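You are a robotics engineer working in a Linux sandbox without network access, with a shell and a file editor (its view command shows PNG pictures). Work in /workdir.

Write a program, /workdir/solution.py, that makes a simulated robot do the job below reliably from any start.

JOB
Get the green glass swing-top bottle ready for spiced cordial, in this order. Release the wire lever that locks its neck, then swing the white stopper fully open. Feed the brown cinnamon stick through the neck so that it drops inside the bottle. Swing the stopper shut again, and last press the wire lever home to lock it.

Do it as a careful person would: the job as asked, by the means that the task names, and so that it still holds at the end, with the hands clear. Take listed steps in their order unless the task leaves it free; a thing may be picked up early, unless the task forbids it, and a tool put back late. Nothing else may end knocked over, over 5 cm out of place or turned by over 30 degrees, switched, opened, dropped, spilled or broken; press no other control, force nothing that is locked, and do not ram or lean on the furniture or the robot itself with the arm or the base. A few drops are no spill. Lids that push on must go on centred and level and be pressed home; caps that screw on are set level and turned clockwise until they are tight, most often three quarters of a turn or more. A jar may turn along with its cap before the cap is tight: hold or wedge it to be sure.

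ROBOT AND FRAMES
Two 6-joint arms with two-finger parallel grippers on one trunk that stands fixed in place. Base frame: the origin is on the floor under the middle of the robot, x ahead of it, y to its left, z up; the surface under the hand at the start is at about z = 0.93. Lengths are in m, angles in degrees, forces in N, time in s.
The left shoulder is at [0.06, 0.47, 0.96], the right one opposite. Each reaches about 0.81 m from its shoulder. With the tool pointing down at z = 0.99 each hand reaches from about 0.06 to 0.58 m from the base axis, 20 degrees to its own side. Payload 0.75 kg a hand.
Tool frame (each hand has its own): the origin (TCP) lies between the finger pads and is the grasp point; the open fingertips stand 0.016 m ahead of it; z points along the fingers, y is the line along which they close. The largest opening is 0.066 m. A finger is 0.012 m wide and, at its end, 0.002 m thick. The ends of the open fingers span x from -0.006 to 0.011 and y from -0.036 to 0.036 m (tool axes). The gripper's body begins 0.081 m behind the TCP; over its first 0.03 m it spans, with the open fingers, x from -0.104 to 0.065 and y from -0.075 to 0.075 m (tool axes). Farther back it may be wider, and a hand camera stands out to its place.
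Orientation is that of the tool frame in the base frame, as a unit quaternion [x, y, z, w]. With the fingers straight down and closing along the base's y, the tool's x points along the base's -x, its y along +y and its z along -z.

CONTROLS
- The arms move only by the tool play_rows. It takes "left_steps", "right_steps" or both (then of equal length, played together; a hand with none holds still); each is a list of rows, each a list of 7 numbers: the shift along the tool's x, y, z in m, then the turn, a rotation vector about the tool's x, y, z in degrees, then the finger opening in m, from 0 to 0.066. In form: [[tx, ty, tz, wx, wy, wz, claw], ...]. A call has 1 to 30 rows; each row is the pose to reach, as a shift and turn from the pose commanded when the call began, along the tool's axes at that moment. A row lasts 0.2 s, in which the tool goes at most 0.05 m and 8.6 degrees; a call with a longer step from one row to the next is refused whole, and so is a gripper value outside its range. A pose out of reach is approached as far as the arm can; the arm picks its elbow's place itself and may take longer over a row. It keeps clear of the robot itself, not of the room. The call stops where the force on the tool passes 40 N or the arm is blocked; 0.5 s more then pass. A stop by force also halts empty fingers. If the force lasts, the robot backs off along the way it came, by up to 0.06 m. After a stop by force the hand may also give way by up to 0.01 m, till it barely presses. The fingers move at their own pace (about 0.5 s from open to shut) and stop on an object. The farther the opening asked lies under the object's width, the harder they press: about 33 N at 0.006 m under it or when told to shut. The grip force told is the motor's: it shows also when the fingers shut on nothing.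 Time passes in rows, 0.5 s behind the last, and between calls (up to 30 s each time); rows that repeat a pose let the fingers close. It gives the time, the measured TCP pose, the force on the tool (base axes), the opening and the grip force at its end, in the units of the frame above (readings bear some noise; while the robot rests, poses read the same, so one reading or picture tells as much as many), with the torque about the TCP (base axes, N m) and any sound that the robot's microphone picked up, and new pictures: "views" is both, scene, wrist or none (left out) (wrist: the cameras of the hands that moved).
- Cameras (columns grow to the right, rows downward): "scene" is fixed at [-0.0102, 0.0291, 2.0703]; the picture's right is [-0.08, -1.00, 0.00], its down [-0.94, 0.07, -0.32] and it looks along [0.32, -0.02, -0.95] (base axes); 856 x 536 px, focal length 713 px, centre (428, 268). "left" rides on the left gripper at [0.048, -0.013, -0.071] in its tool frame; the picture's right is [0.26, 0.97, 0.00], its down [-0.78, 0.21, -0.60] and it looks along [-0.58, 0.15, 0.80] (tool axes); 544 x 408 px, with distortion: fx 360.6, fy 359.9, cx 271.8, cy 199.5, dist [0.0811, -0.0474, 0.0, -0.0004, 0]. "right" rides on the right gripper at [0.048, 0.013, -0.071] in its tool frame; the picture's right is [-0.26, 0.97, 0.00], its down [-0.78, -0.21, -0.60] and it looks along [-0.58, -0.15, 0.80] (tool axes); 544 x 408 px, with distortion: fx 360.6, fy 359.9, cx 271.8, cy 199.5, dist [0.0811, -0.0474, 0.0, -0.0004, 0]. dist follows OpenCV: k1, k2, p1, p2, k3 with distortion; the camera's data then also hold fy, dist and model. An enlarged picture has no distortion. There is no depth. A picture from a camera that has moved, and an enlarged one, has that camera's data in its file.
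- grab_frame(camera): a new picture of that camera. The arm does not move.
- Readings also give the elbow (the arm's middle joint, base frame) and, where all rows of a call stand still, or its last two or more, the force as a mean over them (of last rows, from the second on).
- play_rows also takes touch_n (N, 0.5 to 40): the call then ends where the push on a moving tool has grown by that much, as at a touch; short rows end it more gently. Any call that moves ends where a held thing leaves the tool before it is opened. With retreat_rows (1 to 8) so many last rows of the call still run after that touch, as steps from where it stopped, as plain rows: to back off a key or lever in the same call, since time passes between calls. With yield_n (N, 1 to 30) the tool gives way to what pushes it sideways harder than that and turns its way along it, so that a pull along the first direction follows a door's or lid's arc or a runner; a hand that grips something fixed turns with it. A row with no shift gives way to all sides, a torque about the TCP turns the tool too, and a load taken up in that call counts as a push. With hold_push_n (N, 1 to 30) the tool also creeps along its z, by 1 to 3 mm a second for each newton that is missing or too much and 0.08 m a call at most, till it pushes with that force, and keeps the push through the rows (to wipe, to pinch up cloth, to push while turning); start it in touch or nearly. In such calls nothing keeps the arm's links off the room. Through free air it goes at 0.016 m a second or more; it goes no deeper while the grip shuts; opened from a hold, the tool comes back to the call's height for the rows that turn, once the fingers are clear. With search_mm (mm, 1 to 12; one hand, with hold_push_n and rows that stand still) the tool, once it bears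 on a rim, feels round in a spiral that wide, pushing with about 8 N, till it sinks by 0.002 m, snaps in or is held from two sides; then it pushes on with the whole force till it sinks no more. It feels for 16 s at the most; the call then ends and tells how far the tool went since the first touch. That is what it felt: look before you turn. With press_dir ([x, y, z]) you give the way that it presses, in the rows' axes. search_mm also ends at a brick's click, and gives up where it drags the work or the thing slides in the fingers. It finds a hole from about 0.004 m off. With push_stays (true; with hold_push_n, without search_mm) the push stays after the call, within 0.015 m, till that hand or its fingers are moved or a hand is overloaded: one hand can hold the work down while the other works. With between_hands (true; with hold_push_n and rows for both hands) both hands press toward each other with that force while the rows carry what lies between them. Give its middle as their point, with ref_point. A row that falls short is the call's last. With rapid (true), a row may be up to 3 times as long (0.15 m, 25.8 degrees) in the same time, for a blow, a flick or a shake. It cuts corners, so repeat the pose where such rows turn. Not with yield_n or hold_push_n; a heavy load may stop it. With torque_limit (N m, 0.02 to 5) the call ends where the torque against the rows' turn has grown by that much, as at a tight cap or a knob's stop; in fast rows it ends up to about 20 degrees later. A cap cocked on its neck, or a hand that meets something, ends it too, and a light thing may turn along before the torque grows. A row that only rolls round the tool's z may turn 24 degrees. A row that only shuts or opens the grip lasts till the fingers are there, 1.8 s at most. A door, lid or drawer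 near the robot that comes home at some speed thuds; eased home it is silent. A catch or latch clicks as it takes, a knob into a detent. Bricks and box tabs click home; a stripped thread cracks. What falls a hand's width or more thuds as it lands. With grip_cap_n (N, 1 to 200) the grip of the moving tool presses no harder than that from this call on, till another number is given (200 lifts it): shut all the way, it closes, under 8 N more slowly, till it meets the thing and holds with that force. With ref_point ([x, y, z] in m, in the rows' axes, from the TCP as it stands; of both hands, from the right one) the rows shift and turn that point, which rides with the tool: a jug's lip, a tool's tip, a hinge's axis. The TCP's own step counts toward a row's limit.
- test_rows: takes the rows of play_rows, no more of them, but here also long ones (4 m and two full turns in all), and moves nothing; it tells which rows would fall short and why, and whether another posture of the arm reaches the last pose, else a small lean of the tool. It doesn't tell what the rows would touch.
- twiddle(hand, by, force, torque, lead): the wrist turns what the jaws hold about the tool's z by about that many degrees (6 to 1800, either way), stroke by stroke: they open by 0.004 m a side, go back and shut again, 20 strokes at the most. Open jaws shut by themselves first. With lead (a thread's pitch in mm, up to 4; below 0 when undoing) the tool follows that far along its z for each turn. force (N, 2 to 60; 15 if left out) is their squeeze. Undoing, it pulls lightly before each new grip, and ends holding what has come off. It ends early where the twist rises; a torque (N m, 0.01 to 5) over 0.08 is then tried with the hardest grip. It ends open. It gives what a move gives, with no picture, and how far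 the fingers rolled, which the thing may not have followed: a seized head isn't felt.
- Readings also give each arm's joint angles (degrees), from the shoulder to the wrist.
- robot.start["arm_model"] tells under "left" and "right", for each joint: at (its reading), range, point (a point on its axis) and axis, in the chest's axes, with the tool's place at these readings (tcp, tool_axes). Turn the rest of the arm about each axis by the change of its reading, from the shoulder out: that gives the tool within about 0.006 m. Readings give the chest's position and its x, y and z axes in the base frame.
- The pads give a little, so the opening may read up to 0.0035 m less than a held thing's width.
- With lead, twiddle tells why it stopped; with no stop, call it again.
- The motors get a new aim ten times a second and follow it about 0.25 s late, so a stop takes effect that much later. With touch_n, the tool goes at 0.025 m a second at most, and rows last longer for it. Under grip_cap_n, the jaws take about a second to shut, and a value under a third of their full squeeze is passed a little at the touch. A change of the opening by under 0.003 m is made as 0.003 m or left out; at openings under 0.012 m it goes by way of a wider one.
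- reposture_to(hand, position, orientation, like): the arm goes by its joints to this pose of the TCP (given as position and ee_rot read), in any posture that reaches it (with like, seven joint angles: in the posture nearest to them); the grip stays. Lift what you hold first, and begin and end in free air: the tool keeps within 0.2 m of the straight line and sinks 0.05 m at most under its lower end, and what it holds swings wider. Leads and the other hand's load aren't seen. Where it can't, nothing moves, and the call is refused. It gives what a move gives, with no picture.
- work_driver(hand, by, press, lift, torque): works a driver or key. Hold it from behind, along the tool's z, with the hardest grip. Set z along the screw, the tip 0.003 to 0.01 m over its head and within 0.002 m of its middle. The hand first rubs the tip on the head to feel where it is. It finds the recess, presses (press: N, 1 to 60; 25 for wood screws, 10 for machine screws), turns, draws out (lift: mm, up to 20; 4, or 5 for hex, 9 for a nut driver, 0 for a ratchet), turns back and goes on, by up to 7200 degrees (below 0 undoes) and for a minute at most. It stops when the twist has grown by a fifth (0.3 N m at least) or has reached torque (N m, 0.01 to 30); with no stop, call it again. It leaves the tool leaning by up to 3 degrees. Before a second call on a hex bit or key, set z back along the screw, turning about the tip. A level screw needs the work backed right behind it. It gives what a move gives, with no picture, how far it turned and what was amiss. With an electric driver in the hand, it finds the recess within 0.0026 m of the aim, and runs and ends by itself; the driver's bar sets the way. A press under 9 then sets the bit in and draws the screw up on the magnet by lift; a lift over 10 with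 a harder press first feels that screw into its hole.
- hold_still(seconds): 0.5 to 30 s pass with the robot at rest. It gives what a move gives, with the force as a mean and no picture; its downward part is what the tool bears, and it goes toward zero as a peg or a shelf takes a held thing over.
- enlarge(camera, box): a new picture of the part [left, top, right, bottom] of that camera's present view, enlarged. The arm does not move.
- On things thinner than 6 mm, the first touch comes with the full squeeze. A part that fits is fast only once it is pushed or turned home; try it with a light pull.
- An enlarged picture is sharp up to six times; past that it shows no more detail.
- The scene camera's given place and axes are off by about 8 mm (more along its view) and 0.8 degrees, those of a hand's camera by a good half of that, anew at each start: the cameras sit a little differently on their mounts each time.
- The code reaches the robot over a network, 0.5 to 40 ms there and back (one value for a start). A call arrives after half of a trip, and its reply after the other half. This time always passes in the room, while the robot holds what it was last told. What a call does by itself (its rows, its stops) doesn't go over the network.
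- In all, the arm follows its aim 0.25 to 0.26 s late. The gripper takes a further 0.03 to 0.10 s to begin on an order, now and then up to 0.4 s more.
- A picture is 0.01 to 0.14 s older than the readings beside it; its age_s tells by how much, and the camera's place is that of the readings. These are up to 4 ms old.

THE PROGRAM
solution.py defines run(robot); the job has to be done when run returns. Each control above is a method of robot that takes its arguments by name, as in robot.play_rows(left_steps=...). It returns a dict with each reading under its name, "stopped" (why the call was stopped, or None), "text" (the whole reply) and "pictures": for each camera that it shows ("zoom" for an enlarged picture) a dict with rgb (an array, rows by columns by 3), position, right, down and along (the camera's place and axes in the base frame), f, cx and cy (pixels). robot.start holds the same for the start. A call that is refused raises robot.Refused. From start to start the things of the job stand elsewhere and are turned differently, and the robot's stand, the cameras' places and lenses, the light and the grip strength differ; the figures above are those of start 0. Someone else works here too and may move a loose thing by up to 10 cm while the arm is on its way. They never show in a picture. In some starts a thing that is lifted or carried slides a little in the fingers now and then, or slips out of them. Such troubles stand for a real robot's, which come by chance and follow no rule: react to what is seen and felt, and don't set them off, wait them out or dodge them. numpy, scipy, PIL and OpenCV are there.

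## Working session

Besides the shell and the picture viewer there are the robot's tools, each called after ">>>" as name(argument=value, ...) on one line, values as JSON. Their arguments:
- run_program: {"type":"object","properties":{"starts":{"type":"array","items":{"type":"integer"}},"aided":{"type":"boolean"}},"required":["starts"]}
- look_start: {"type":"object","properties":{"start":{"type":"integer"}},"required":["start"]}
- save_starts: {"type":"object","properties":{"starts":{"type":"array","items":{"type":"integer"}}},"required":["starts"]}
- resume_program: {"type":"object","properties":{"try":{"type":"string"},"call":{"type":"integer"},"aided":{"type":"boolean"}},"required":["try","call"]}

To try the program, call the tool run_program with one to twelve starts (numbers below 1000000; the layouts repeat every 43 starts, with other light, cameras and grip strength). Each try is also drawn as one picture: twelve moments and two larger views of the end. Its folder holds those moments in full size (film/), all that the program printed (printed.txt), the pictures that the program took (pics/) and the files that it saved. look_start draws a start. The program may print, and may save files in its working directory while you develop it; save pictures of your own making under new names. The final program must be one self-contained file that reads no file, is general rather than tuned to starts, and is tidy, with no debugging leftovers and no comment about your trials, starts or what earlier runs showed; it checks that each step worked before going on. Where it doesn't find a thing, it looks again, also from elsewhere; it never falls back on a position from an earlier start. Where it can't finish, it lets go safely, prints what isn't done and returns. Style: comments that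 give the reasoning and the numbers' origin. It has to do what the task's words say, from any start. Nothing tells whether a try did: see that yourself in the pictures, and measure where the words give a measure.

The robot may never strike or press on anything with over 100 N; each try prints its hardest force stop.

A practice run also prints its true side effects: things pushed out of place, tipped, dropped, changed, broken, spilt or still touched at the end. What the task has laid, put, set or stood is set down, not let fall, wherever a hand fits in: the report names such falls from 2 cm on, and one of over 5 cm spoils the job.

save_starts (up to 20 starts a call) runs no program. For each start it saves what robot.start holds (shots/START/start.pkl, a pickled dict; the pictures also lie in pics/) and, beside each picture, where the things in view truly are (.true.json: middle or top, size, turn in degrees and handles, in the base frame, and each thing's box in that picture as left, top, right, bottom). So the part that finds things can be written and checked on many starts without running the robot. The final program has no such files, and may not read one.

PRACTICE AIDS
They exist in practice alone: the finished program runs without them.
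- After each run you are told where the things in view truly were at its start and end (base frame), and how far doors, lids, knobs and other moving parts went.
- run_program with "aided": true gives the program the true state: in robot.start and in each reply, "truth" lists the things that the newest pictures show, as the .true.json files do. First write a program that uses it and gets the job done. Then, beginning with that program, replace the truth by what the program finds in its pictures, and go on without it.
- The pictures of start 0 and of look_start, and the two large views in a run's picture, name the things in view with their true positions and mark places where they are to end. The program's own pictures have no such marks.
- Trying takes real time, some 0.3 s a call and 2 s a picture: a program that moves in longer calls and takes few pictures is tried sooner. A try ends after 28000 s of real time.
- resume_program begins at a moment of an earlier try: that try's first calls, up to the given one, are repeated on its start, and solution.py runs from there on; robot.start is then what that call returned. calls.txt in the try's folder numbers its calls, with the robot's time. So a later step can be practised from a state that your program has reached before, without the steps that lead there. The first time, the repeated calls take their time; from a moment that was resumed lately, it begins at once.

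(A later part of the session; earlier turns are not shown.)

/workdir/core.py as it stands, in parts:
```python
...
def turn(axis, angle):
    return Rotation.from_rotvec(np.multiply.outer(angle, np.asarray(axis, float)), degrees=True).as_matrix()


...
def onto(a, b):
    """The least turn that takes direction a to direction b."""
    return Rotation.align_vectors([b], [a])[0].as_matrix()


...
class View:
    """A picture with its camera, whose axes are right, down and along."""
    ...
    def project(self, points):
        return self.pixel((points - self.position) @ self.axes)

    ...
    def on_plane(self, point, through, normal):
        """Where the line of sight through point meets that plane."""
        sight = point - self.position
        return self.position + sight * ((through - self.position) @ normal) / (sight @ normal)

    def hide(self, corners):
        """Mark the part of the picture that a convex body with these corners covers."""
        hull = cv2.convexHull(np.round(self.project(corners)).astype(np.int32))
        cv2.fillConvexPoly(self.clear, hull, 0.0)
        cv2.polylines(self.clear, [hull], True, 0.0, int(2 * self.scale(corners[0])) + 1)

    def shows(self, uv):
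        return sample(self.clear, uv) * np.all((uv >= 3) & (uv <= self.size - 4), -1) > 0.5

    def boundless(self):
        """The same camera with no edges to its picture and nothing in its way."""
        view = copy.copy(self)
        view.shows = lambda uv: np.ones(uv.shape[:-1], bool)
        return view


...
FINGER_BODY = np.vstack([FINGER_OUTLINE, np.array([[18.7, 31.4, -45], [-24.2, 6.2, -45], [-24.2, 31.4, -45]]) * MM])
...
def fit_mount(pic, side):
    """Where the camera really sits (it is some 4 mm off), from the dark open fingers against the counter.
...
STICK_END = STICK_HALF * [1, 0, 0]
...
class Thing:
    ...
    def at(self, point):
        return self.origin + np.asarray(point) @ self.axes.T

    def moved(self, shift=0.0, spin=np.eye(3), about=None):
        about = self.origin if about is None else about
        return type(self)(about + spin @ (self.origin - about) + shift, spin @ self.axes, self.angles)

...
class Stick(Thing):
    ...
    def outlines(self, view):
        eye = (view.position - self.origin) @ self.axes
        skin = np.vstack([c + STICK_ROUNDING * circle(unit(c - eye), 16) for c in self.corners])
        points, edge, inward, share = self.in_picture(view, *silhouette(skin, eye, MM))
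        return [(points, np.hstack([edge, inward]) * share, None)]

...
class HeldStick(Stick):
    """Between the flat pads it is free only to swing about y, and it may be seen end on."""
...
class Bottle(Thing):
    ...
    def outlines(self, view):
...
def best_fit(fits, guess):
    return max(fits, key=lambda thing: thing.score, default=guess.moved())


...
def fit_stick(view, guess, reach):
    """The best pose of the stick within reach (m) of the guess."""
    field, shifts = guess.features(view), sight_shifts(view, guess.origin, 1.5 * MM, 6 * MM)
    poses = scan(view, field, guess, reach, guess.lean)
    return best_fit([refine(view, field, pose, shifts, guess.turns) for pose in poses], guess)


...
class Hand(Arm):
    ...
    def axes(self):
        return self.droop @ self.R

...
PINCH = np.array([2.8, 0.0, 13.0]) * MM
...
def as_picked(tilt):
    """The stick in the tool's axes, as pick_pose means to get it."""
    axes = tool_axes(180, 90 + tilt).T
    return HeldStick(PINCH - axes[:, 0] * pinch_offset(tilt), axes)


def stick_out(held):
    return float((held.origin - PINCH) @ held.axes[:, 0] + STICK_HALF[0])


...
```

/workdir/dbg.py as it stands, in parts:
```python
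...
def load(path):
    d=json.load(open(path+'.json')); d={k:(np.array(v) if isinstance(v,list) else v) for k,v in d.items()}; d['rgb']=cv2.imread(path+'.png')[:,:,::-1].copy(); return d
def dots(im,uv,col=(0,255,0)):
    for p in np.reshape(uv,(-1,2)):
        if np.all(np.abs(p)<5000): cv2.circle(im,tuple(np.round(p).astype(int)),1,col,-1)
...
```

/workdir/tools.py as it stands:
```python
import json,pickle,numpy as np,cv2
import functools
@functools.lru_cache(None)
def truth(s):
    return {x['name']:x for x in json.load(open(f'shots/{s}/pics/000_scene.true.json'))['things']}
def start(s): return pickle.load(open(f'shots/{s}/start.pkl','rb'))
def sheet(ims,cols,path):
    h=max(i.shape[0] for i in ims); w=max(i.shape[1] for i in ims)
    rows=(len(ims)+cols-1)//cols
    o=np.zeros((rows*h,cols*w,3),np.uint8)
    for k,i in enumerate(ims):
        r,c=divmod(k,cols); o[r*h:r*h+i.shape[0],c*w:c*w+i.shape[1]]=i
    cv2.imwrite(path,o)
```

View /workdir/tmp/a.png

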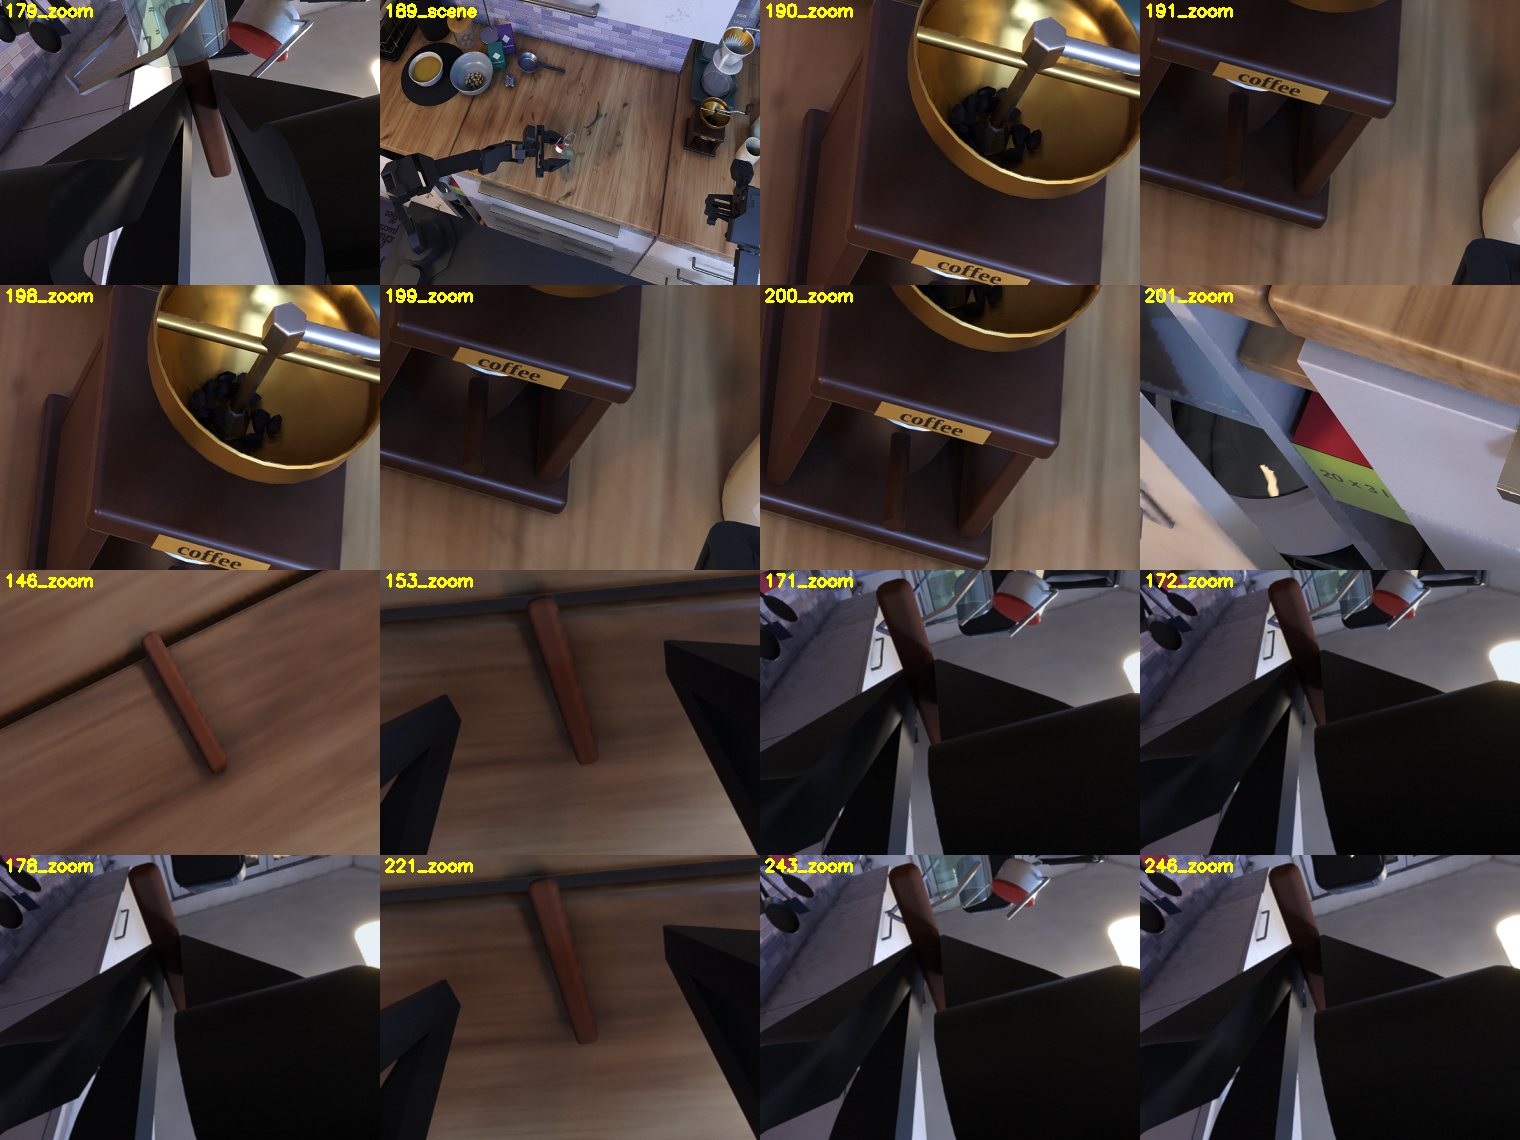

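```bash
cd /workdir && cat > tmp/held.py <<'EOF'
from dbg import *
d='runs/041_start2030/pics/'
mount,share=fit_mount(load(d+'000_right'),1);print(mount[0],share)
def vw(n,gap=0.0075):
    v=View(load(d+f'{n:03d}_zoom'),mount[0],mount[1])
    for s in(-1,1): v.hide((FINGER_BODY+[0,gap/2,0])*[1,s,1])
    return v
ims=[]
for seq in ((172,178),(243,246),(334,340)):
  guess=as_picked(0)
  for a in seq:
    view=vw(a)
    sw=[guess.moved(spin=turn([0,1,0],s),about=PINCH) for s in range(-48,49,12)]
    fits=[fit_stick(view,s,0.02) for s in sw]
    stick=best_fit(fits,guess)
    print(a,[(round(float(f.score),2),round(float(np.degrees(np.arcsin(f.axes[2,0])))),(f.origin*1000).round().tolist()) for f in fits])
    if stick.axes[:, 0] @ guess.axes[:, 0] < np.cos(np.radians(10)):
        guess = guess.moved(spin=onto(guess.axes[:, 0], stick.axes[:, 0]), about=PINCH)
    end = STICK_END if view.shows(view.project(stick.at([STICK_END])))[0] else -STICK_END
    slide = (view.on_plane(stick.at(end), guess.origin, guess.axes[:, 2]) - guess.at(end)) @ guess.axes[:, 0]
    guess=HeldStick(guess.at([slide,0,0])*[1,0,1],guess.axes);print('  ',end,guess.origin,guess.axes[:,0],stick_out(guess))
    im=np.clip(view.rgb[:,:,::-1]*2.,0,255).astype(np.uint8).copy();im[view.clear<.5]//=2
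    dots(im,view.project(stick.at(stick.outlines(view)[0][0])));dots(im,view.project(guess.at(guess.outlines(view.boundless())[0][0])),(0,255,255));ims.append(im)
sheet(ims,3,'tmp/a.png')
EOF
PYTHONPATH=.:$PYTHONPATH python tmp/held.py
```

```text
[ 0.0419  0.0173 -0.0678] 0.9393939393939394
172 [(0.33, 43, [3.0, -2.0, 10.0]), (0.34, 32, [-0.0, -2.0, 11.0]), (0.56, 22, [-2.0, -1.0, 9.0]), (0.67, 3, [-3.0, -1.0, 16.0]), (0.7, -1, [-4.0, -2.0, 18.0]), (0.71, -3, [-3.0, -1.0, 17.0]), (0.54, -22, [-1.0, -2.0, 27.0]), (0.47, -31, [0.0, -2.0, 34.0]), (0.31, -54, [9.0, -2.0, 44.0])]
   [0.035 0.    0.   ] [-0.0031  0.      0.013 ] [ 1. -0. -0.] 0.02914359155089069
178 [(0.36, 45, [3.0, -3.0, 15.0]), (0.36, 35, [-0.0, -3.0, 16.0]), (0.55, 23, [-1.0, -1.0, 6.0]), (0.69, 4, [-3.0, -1.0, 14.0]), (0.7, 1, [-3.0, -1.0, 17.0]), (0.71, -2, [-3.0, -1.0, 15.0]), (0.57, -22, [-1.0, -2.0, 27.0]), (0.46, -33, [1.0, -2.0, 34.0]), (0.33, -45, [6.0, -1.0, 36.0])]
   [0.035 0.    0.   ] [-0.0031 -0.      0.013 ] [ 1. -0. -0.] 0.02914894384202392
243 [(0.34, 43, [3.0, -1.0, 4.0]), (0.34, 34, [-0.0, -3.0, 11.0]), (0.56, 22, [-2.0, -1.0, 10.0]), (0.67, 5, [-4.0, -1.0, 15.0]), (0.69, 0, [-4.0, -1.0, 18.0]), (0.67, -7, [-3.0, -1.0, 19.0]), (0.54, -22, [-2.0, -2.0, 28.0]), (0.49, -30, [0.0, -2.0, 32.0]), (0.31, -46, [6.0, -1.0, 37.0])]
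   [0.035 0.    0.   ] [-0.0031  0.      0.013 ] [ 1. -0. -0.] 0.029059215463295193
246 [(0.35, 47, [2.0, -4.0, 22.0]), (0.34, 33, [-1.0, -3.0, 14.0]), (0.57, 20, [-2.0, -0.0, 5.0]), (0.67, 5, [-4.0, -1.0, 17.0]), (0.7, 1, [-4.0, -1.0, 16.0]), (0.69, -6, [-3.0, -1.0, 18.0]), (0.58, -21, [-2.0, -1.0, 26.0]), (0.56, -27, [-0.0, -2.0, 28.0]), (0.31, -50, [7.0, -1.0, 38.0])]
   [0.035 0.    0.   ] [-0.0031 -0.      0.013 ] [ 1. -0. -0.] 0.029090200946998032
334 [(0.33, 43, [1.0, -2.0, 11.0]), (0.33, 37, [-1.0, -3.0, 12.0]), (0.56, 19, [-3.0, -1.0, 8.0]), (0.65, 6, [-4.0, -1.0, 14.0]), (0.67, 1, [-5.0, -1.0, 15.0]), (0.67, -5, [-4.0, -1.0, 16.0]), (0.53, -23, [-2.0, -1.0, 25.0]), (0.51, -30, [-1.0, -2.0, 31.0]), (0.31, -51, [7.0, -1.0, 39.0])]
   [0.035 0.    0.   ] [-0.0041  0.      0.013 ] [ 1. -0. -0.] 0.028054812232983284
340 [(0.34, 45, [2.0, -3.0, 11.0]), (0.33, 37, [-0.0, -2.0, 8.0]), (0.55, 22, [-3.0, -1.0, 6.0]), (0.67, 3, [-5.0, -1.0, 15.0]), (0.68, 0, [-5.0, -1.0, 16.0]), (0.68, -3, [-4.0, -1.0, 15.0]), (0.55, -21, [-2.0, -1.0, 24.0]), (0.43, -34, [0.0, -2.0, 34.0]), (0.32, -49, [6.0, -1.0, 37.0])]
   [0.035 0.    0.   ] [-0.0042  0.      0.013 ] [ 1. -0. -0.] 0.028047804864137736
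```

View /workdir/tmp/a.png

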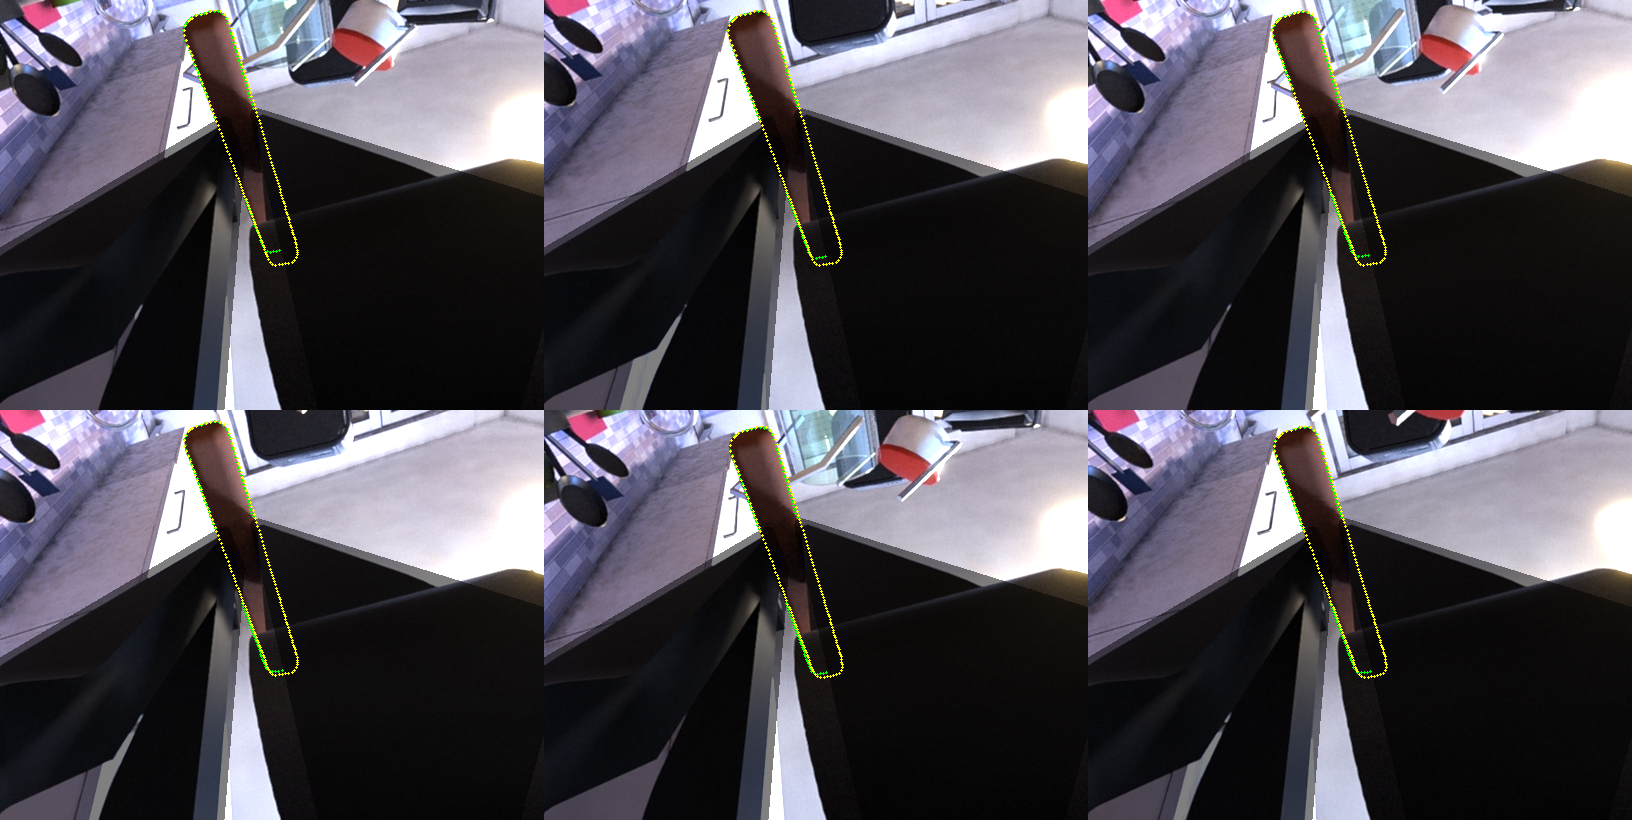

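```bash
cd /workdir && cmp solution.py core.py && cmp core.py old/core_039.py && wc -l src/*.py && cat src/1_base.py src/3_search.py
```

```text
  239 src/1_base.py
  307 src/2_bottle.py
   68 src/3_search.py
  281 src/4_arm.py
  274 src/5_poses.py
  727 src/6_job.py
 1896 total
"""Unlock and open a swing-top bottle, drop a cinnamon stick into it, then shut and lock it again.

Neither arm reaches the bottle from above, so both work on it from the side. The left hand stands the
bottle where the right one can get at its lever, and steadies it. The right hand works the lever and the
stopper and brings the stick. In the end the bottle is put back as it stood.

The arms' readings are off by more than the job allows, so each fine move is aimed with that hand's own
camera, by fitting an outline model of the bottle or the stick to its picture.
"""

import collections
import copy
import itertools

import cv2
import numpy as np
from scipy.ndimage import map_coordinates
from scipy.optimize import least_squares
from scipy.spatial.transform import Rotation

# Lengths are in metres and angles in degrees.
MM = 0.001
UP = np.array([0.0, 0.0, 1.0])
COUNTER_Z = 0.93
FULL_GAP = 0.066


class Trouble(Exception):
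    """Something did not go as it should."""


class TooFar(Trouble):
    """An arm would have to stretch more than it can."""


# ---------------------------------------------------------------- geometry

def unit(v):
    v = np.asarray(v, float)
    return v / np.linalg.norm(v, axis=-1, keepdims=True)


def wrap(angle):
    return (angle + 180.0) % 360.0 - 180.0


def turn(axis, angle):
    return Rotation.from_rotvec(np.multiply.outer(angle, np.asarray(axis, float)), degrees=True).as_matrix()


def heading(v):
    return float(np.degrees(np.arctan2(v[1], v[0])))


def rise(v):
    return float(np.degrees(np.arctan2(v[2], np.hypot(v[0], v[1]))))


def level(azimuth):
    return np.array([np.cos(np.radians(azimuth)), np.sin(np.radians(azimuth)), 0.0])


def flat_distance(a, b):
    return np.linalg.norm((a - b)[..., :2], axis=-1)


def onto(a, b):
    """The least turn that takes direction a to direction b."""
    return Rotation.align_vectors([b], [a])[0].as_matrix()


def tool_axes(azimuth, pitch, roll=0.0):
    """Fingers toward azimuth, pitched down by pitch; at roll 0 they close level, camera underneath."""
    z = level(azimuth) * np.cos(np.radians(pitch)) - UP * np.sin(np.radians(pitch))
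    y = level(azimuth + 90)
    return np.column_stack([np.cross(y, z), y, z]) @ turn(UP, roll)


def circle(normal, count):
    """Unit vectors evenly spread round normal."""
    a = unit(np.cross(normal, [1.0, 0.0, 0.0] if abs(normal[2]) > 0.5 else UP))
    t = np.linspace(0, 2 * np.pi, count, endpoint=False)[:, None]
    return np.cos(t) * a + np.sin(t) * np.cross(normal, a)


def along(corners, spacing):
    """Evenly spaced points on the line through these corners, and its direction at each."""
    length = np.r_[0, np.cumsum(np.linalg.norm(np.diff(corners, axis=0), axis=1))]
    t = np.arange(spacing / 2, length[-1], spacing)
    behind, points, ahead = (np.stack([np.interp(t + d, length, c) for c in np.transpose(corners)], 1)
                             for d in (-spacing / 2, 0, spacing / 2))
    return points, unit(ahead - behind)


# ---------------------------------------------------------------- pictures

def sample(image, uv):
    return map_coordinates(image, [uv[..., 1], uv[..., 0]], order=1, mode="nearest")


def look_up(image, uv):
    uv = uv.astype(np.float32)
    return cv2.remap(image, uv[..., 0], uv[..., 1], cv2.INTER_LINEAR, borderMode=cv2.BORDER_CONSTANT)


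def blur(image, sigma):
    return cv2.GaussianBlur(np.asarray(image, np.float32), (0, 0), sigma)


def gradient(image):
    return cv2.Sobel(image, -1, 1, 0, scale=0.125), cv2.Sobel(image, -1, 0, 1, scale=0.125)


def redness(rgb):
    """About 0 for grey and green, 0.2 for the wood, 0.4 for cinnamon and 0.6 for the gasket, in any light."""
    return (rgb[..., 0] - np.maximum(rgb[..., 1], rgb[..., 2])) / (rgb[..., 0] + 15)


def edges(rgb):
    """The edge's direction at each pixel as a doubled angle. Any clear edge has a length near 1,
    light on dark or dark on light, since glass and bright wire take their look from the room."""
    gx, gy = gradient(np.log(rgb + 20))
    xx, xy, yy = (gx * gx).sum(2), (gx * gy).sum(2), (gy * gy).sum(2)
    strength = np.sqrt(xx + yy)
    return np.stack([xx - yy, 2 * xy], -1) / ((strength + 1e-6) * (strength + 0.06))[..., None]


class View:
    """A picture with its camera, whose axes are right, down and along."""

    def __init__(self, pic, position=None, axes=None):
        self.rgb = pic["rgb"]
        self.position = np.asarray(pic["position"], float) if position is None else position
        self.axes = np.column_stack([pic["right"], pic["down"], pic["along"]]) if axes is None else axes
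        self.f, self.centre = np.array([pic["f"], pic.get("fy", pic["f"])]), np.array([pic["cx"], pic["cy"]])
        self.dist = pic.get("dist")
        self.size = np.array(self.rgb.shape[1::-1])
        self.clear = np.ones(self.rgb.shape[:2], np.float32)

    def pixel(self, d):
        """Where a direction, in the camera's axes, falls in the picture."""
        xy = d[..., :2] / np.maximum(d[..., 2:], 1e-3)
        if self.dist is not None:
            r2 = np.minimum((xy ** 2).sum(-1, keepdims=True), 1.5)
            xy = xy * (1 + r2 * (self.dist[0] + r2 * self.dist[1]))
        return self.centre + self.f * xy

    def project(self, points):
        return self.pixel((points - self.position) @ self.axes)

    def ray(self, uv):
        """The way from the camera to depth 1 at that pixel of an enlarged picture."""
        return self.axes @ np.r_[(uv - self.centre) / self.f, 1.0]

    def depth(self, point):
        return float((point - self.position) @ self.axes[:, 2])

    def scale(self, point):
        """Pixels a millimetre at that point."""
        return self.f[0] * MM / max(self.depth(point), 0.02)

    def on_plane(self, point, through, normal):
        """Where the line of sight through point meets that plane."""
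        sight = point - self.position
        return self.position + sight * ((through - self.position) @ normal) / (sight @ normal)

    def hide(self, corners):
        """Mark the part of the picture that a convex body with these corners covers."""
        hull = cv2.convexHull(np.round(self.project(corners)).astype(np.int32))
        cv2.fillConvexPoly(self.clear, hull, 0.0)
        cv2.polylines(self.clear, [hull], True, 0.0, int(2 * self.scale(corners[0])) + 1)

    def shows(self, uv):
        return sample(self.clear, uv) * np.all((uv >= 3) & (uv <= self.size - 4), -1) > 0.5

    def boundless(self):
        """The same camera with no edges to its picture and nothing in its way."""
        view = copy.copy(self)
        view.shows = lambda uv: np.ones(uv.shape[:-1], bool)
        return view


def enlarge(robot, camera, view, point, half):
    """A new picture of what lies within half (m) of point, or as near to that as the camera's field allows."""
    reach = np.clip(half / MM * view.scale(point) / view.size[1], 1 / 16, 1 / 2) * view.size
    middle = np.clip(view.project(point), reach, view.size - reach)
    box = [int(round(v)) for v in (*(middle - reach), *(middle + reach))]
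    return robot.enlarge(camera=camera, box=box)["pictures"]["zoom"]


# ---------------------------------------------------------------- hand cameras

# A finger as the hand's camera sees it (tool axes, y from its pad): the four corners of its outline near
# the tip, measured in the cameras' pictures, and the same edges drawn on to where they leave the picture.
FINGER_OUTLINE = np.array([[12.5, 13.6, -10.0], [7.9, 0.4, 16.0], [-2.2, 0.0, 15.1], [-11.4, 2.6, -10.0]]) * MM
FINGER_BODY = np.vstack([FINGER_OUTLINE, np.array([[18.7, 31.4, -45], [-24.2, 6.2, -45], [-24.2, 31.4, -45]]) * MM])
TIP = np.array([2.8, 0.0, 16.0]) * MM


def nominal_mount(side):
    """The camera's place and axes on the right (1) or left (-1) tool, from the robot's description."""
    ahead = unit([-0.5765, -0.153 * side, 0.8025])
    down = unit(np.cross(ahead, [-0.2565 * side, 0.9665, 0.0]))
    return np.array([0.048, 0.0125 * side, -0.071]), np.column_stack([np.cross(down, ahead), down, ahead])


def fit_mount(pic, side):
    """Where the camera really sits (it is some 4 mm off), from the dark open fingers against the counter.

    Gives the mount and the share of the fingers' outline that agrees with it."""
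    view = View(pic)
    place, axes = nominal_mount(side)
    fingers = [along(((FINGER_OUTLINE + [0, FULL_GAP / 2, 0]) * [1, s, 1])[::-s], 2 * MM) for s in (-1, 1)]
    points, runs = (np.vstack(v) for v in zip(*fingers))

    def pixels(x, pts=points):
        return view.pixel((pts - place - x[:3] * MM) @ axes @ turn(x[3:], 1))

    x = np.zeros(6)
    out = unit(pixels(x, points + runs * MM) - pixels(x))[:, ::-1] * [1, -1]
    # First every shift within 16 mm, for the greatest step from dark to light across the outline.
    steps = np.arange(-16.0, 16.1)
    shifts = np.stack(np.meshgrid(steps, steps, steps[::2]), -1).reshape(-1, 3) @ axes.T
    uv = view.pixel((points[::2] - place - shifts[:, None] * MM) @ axes)
    light = np.log(blur(view.rgb, 1.5).max(2) + 10)
    step = sample(light, uv + 3 * out[::2]) - sample(light, uv - 3 * out[::2])
    x[:3] = shifts[np.clip(step, -0.5, 0.5).mean(1).argmax()]
    # Then shift and turn (the mount's turn is off by about half a degree) onto the nearest edges.
    light = blur(view.rgb, 0.8).max(2)
    for reach in (7, 4, 2.5):
        line = pixels(x)[:, None] + out[:, None] * np.arange(-reach, reach + 0.01, 0.25)[:, None]
        step = sample(light, line + out[:, None]) - sample(light, line - out[:, None])
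        edge, weight = line[np.arange(len(line)), step.argmax(1)], np.clip(step.max(1) / 15, 0, 1)
        fit = least_squares(lambda x: np.r_[weight * ((pixels(x) - edge) * out).sum(1), x[3:] / 0.5],
                            x, loss="soft_l1", f_scale=0.7)
        x = fit.x
    return (place + x[:3] * MM, axes @ turn(x[3:], 1)), np.mean((np.abs(fit.fun[:-3]) < 1.2) & (weight > 0.5))


# ---------------------------------------------------------------- searching the counter

# The counter as far as the hands get over it, as a grid, and the offsets within a patch of that grid.
PLAN_STEP = 2 * MM
PLAN = np.stack(np.meshgrid(np.arange(0.22, 0.80, PLAN_STEP), np.arange(-0.55, 0.42, PLAN_STEP), indexing="ij"), -1)
OFFSETS = (np.stack(np.indices((51, 51)), -1) - 25) * PLAN_STEP


def plan_view(view, z):
    """The picture laid flat on the level z, and where that level shows in it at all."""
    points = np.dstack([PLAN, np.full(PLAN.shape[:2], z)])
    uv = view.project(points)
    return look_up(blur(view.rgb, 0.6), uv), view.shows(uv) & ((points - view.position) @ view.axes[:, 2] > 0.03)


def patch_mean(image, mask):
    return cv2.filter2D(image, -1, (mask / mask.sum()).astype(np.float32), borderType=cv2.BORDER_REPLICATE)


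def peaks(score, count):
    """The grid's best places that have any merit, 3 cm apart at least."""
    score, found = score.copy(), []
    while len(found) < count and score.max() > 0:
        found.append(np.unravel_index(score.argmax(), score.shape))
        score[flat_distance(PLAN, PLAN[found[-1]]) < 0.03] = -np.inf
    return found


def counter_edge(view):
    """The x at which the counter begins: toward the robot, the first line across it that has lost the wood's red."""
    rgb, seen = plan_view(view, COUNTER_Z)
    x, y = PLAN[:, 0, 0], PLAN[0, :, 1]
    red = np.ma.median(np.ma.array(redness(rgb), mask=~seen | (np.abs(y) > 0.2)), 1).filled(0.0)
    # The grain varies it by 0.03; the drawer fronts and the floor are less red by 0.1 and more.
    wood = np.median(red[np.abs(x - 0.47) < 0.03])
    return x[(red < wood - 0.06) & (x < 0.44)].max(initial=x[0])


def bottle_candidates(view):
    """Places where an even white spot of the cap's size is lighter than what lies round it."""
    rgb, seen = plan_view(view, MOUTH_Z + 10 * MM)
    white = np.log(rgb.min(2) + 20)
    radius, angle = flat_distance(OFFSETS, 0), np.arctan2(OFFSETS[..., 1], OFFSETS[..., 0])
    sectors = [np.cos(angle - a) > 0.75 for a in np.arange(6) * np.pi / 3]
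    inner = np.sort([patch_mean(white, s & (radius < 9 * MM)) for s in sectors], 0)
    outer = np.sort([patch_mean(white, s & (radius > 15 * MM) & (radius < 21 * MM)) for s in sectors], 0)
    # The hands, the floor and the clutter have white spots too, but not with bare wood all round them.
    wood = patch_mean(np.clip(redness(rgb) / 0.08, 0, 1), (radius > 35 * MM) & (radius < 50 * MM))
    score = (inner[0] - outer[3:].mean(0)) * (0.2 + wood)
    return [np.r_[PLAN[k], MOUTH_Z] for k in peaks(np.where(seen, score, 0), 6)]


def stick_candidates(view):
    """Places and headings where a bar of the stick's size is redder than both its sides and its ends."""
    rgb, seen = plan_view(view, COUNTER_Z + STICK_HALF[2])
    red, headings, maps = redness(rgb), np.arange(0, 180, 7.5), []
    for azimuth in headings:
        u, v = OFFSETS @ level(azimuth)[:2] / MM, OFFSETS @ level(azimuth + 90)[:2] / MM
        bar = np.min([patch_mean(red, (abs(v) < 3.5) & (abs(u - mid) < 11)) for mid in (-21, 0, 21)], 0)
        sides = np.sort([patch_mean(red, (abs(v - mid) < 2.5) & (abs(u) < 33)) for mid in (-12, 12)], 0)
        ends = np.max([patch_mean(red, (abs(v) < 4) & (abs(u - mid) < 3)) for mid in (-44, 44)], 0)
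        # Both sides are the same wood, unlike those of a reddish edge in the clutter.
        maps.append((bar - np.maximum(sides[1], (sides[1] + ends) / 2)) * np.clip(sides[0] / 0.1, 0.3, 1))
    best = headings[np.argmax(maps, 0)]
    return [Stick(np.r_[PLAN[k], COUNTER_Z + STICK_HALF[2]], turn(UP, best[k]))
            for k in peaks(np.where(seen, np.max(maps, 0), 0), 4)]
```

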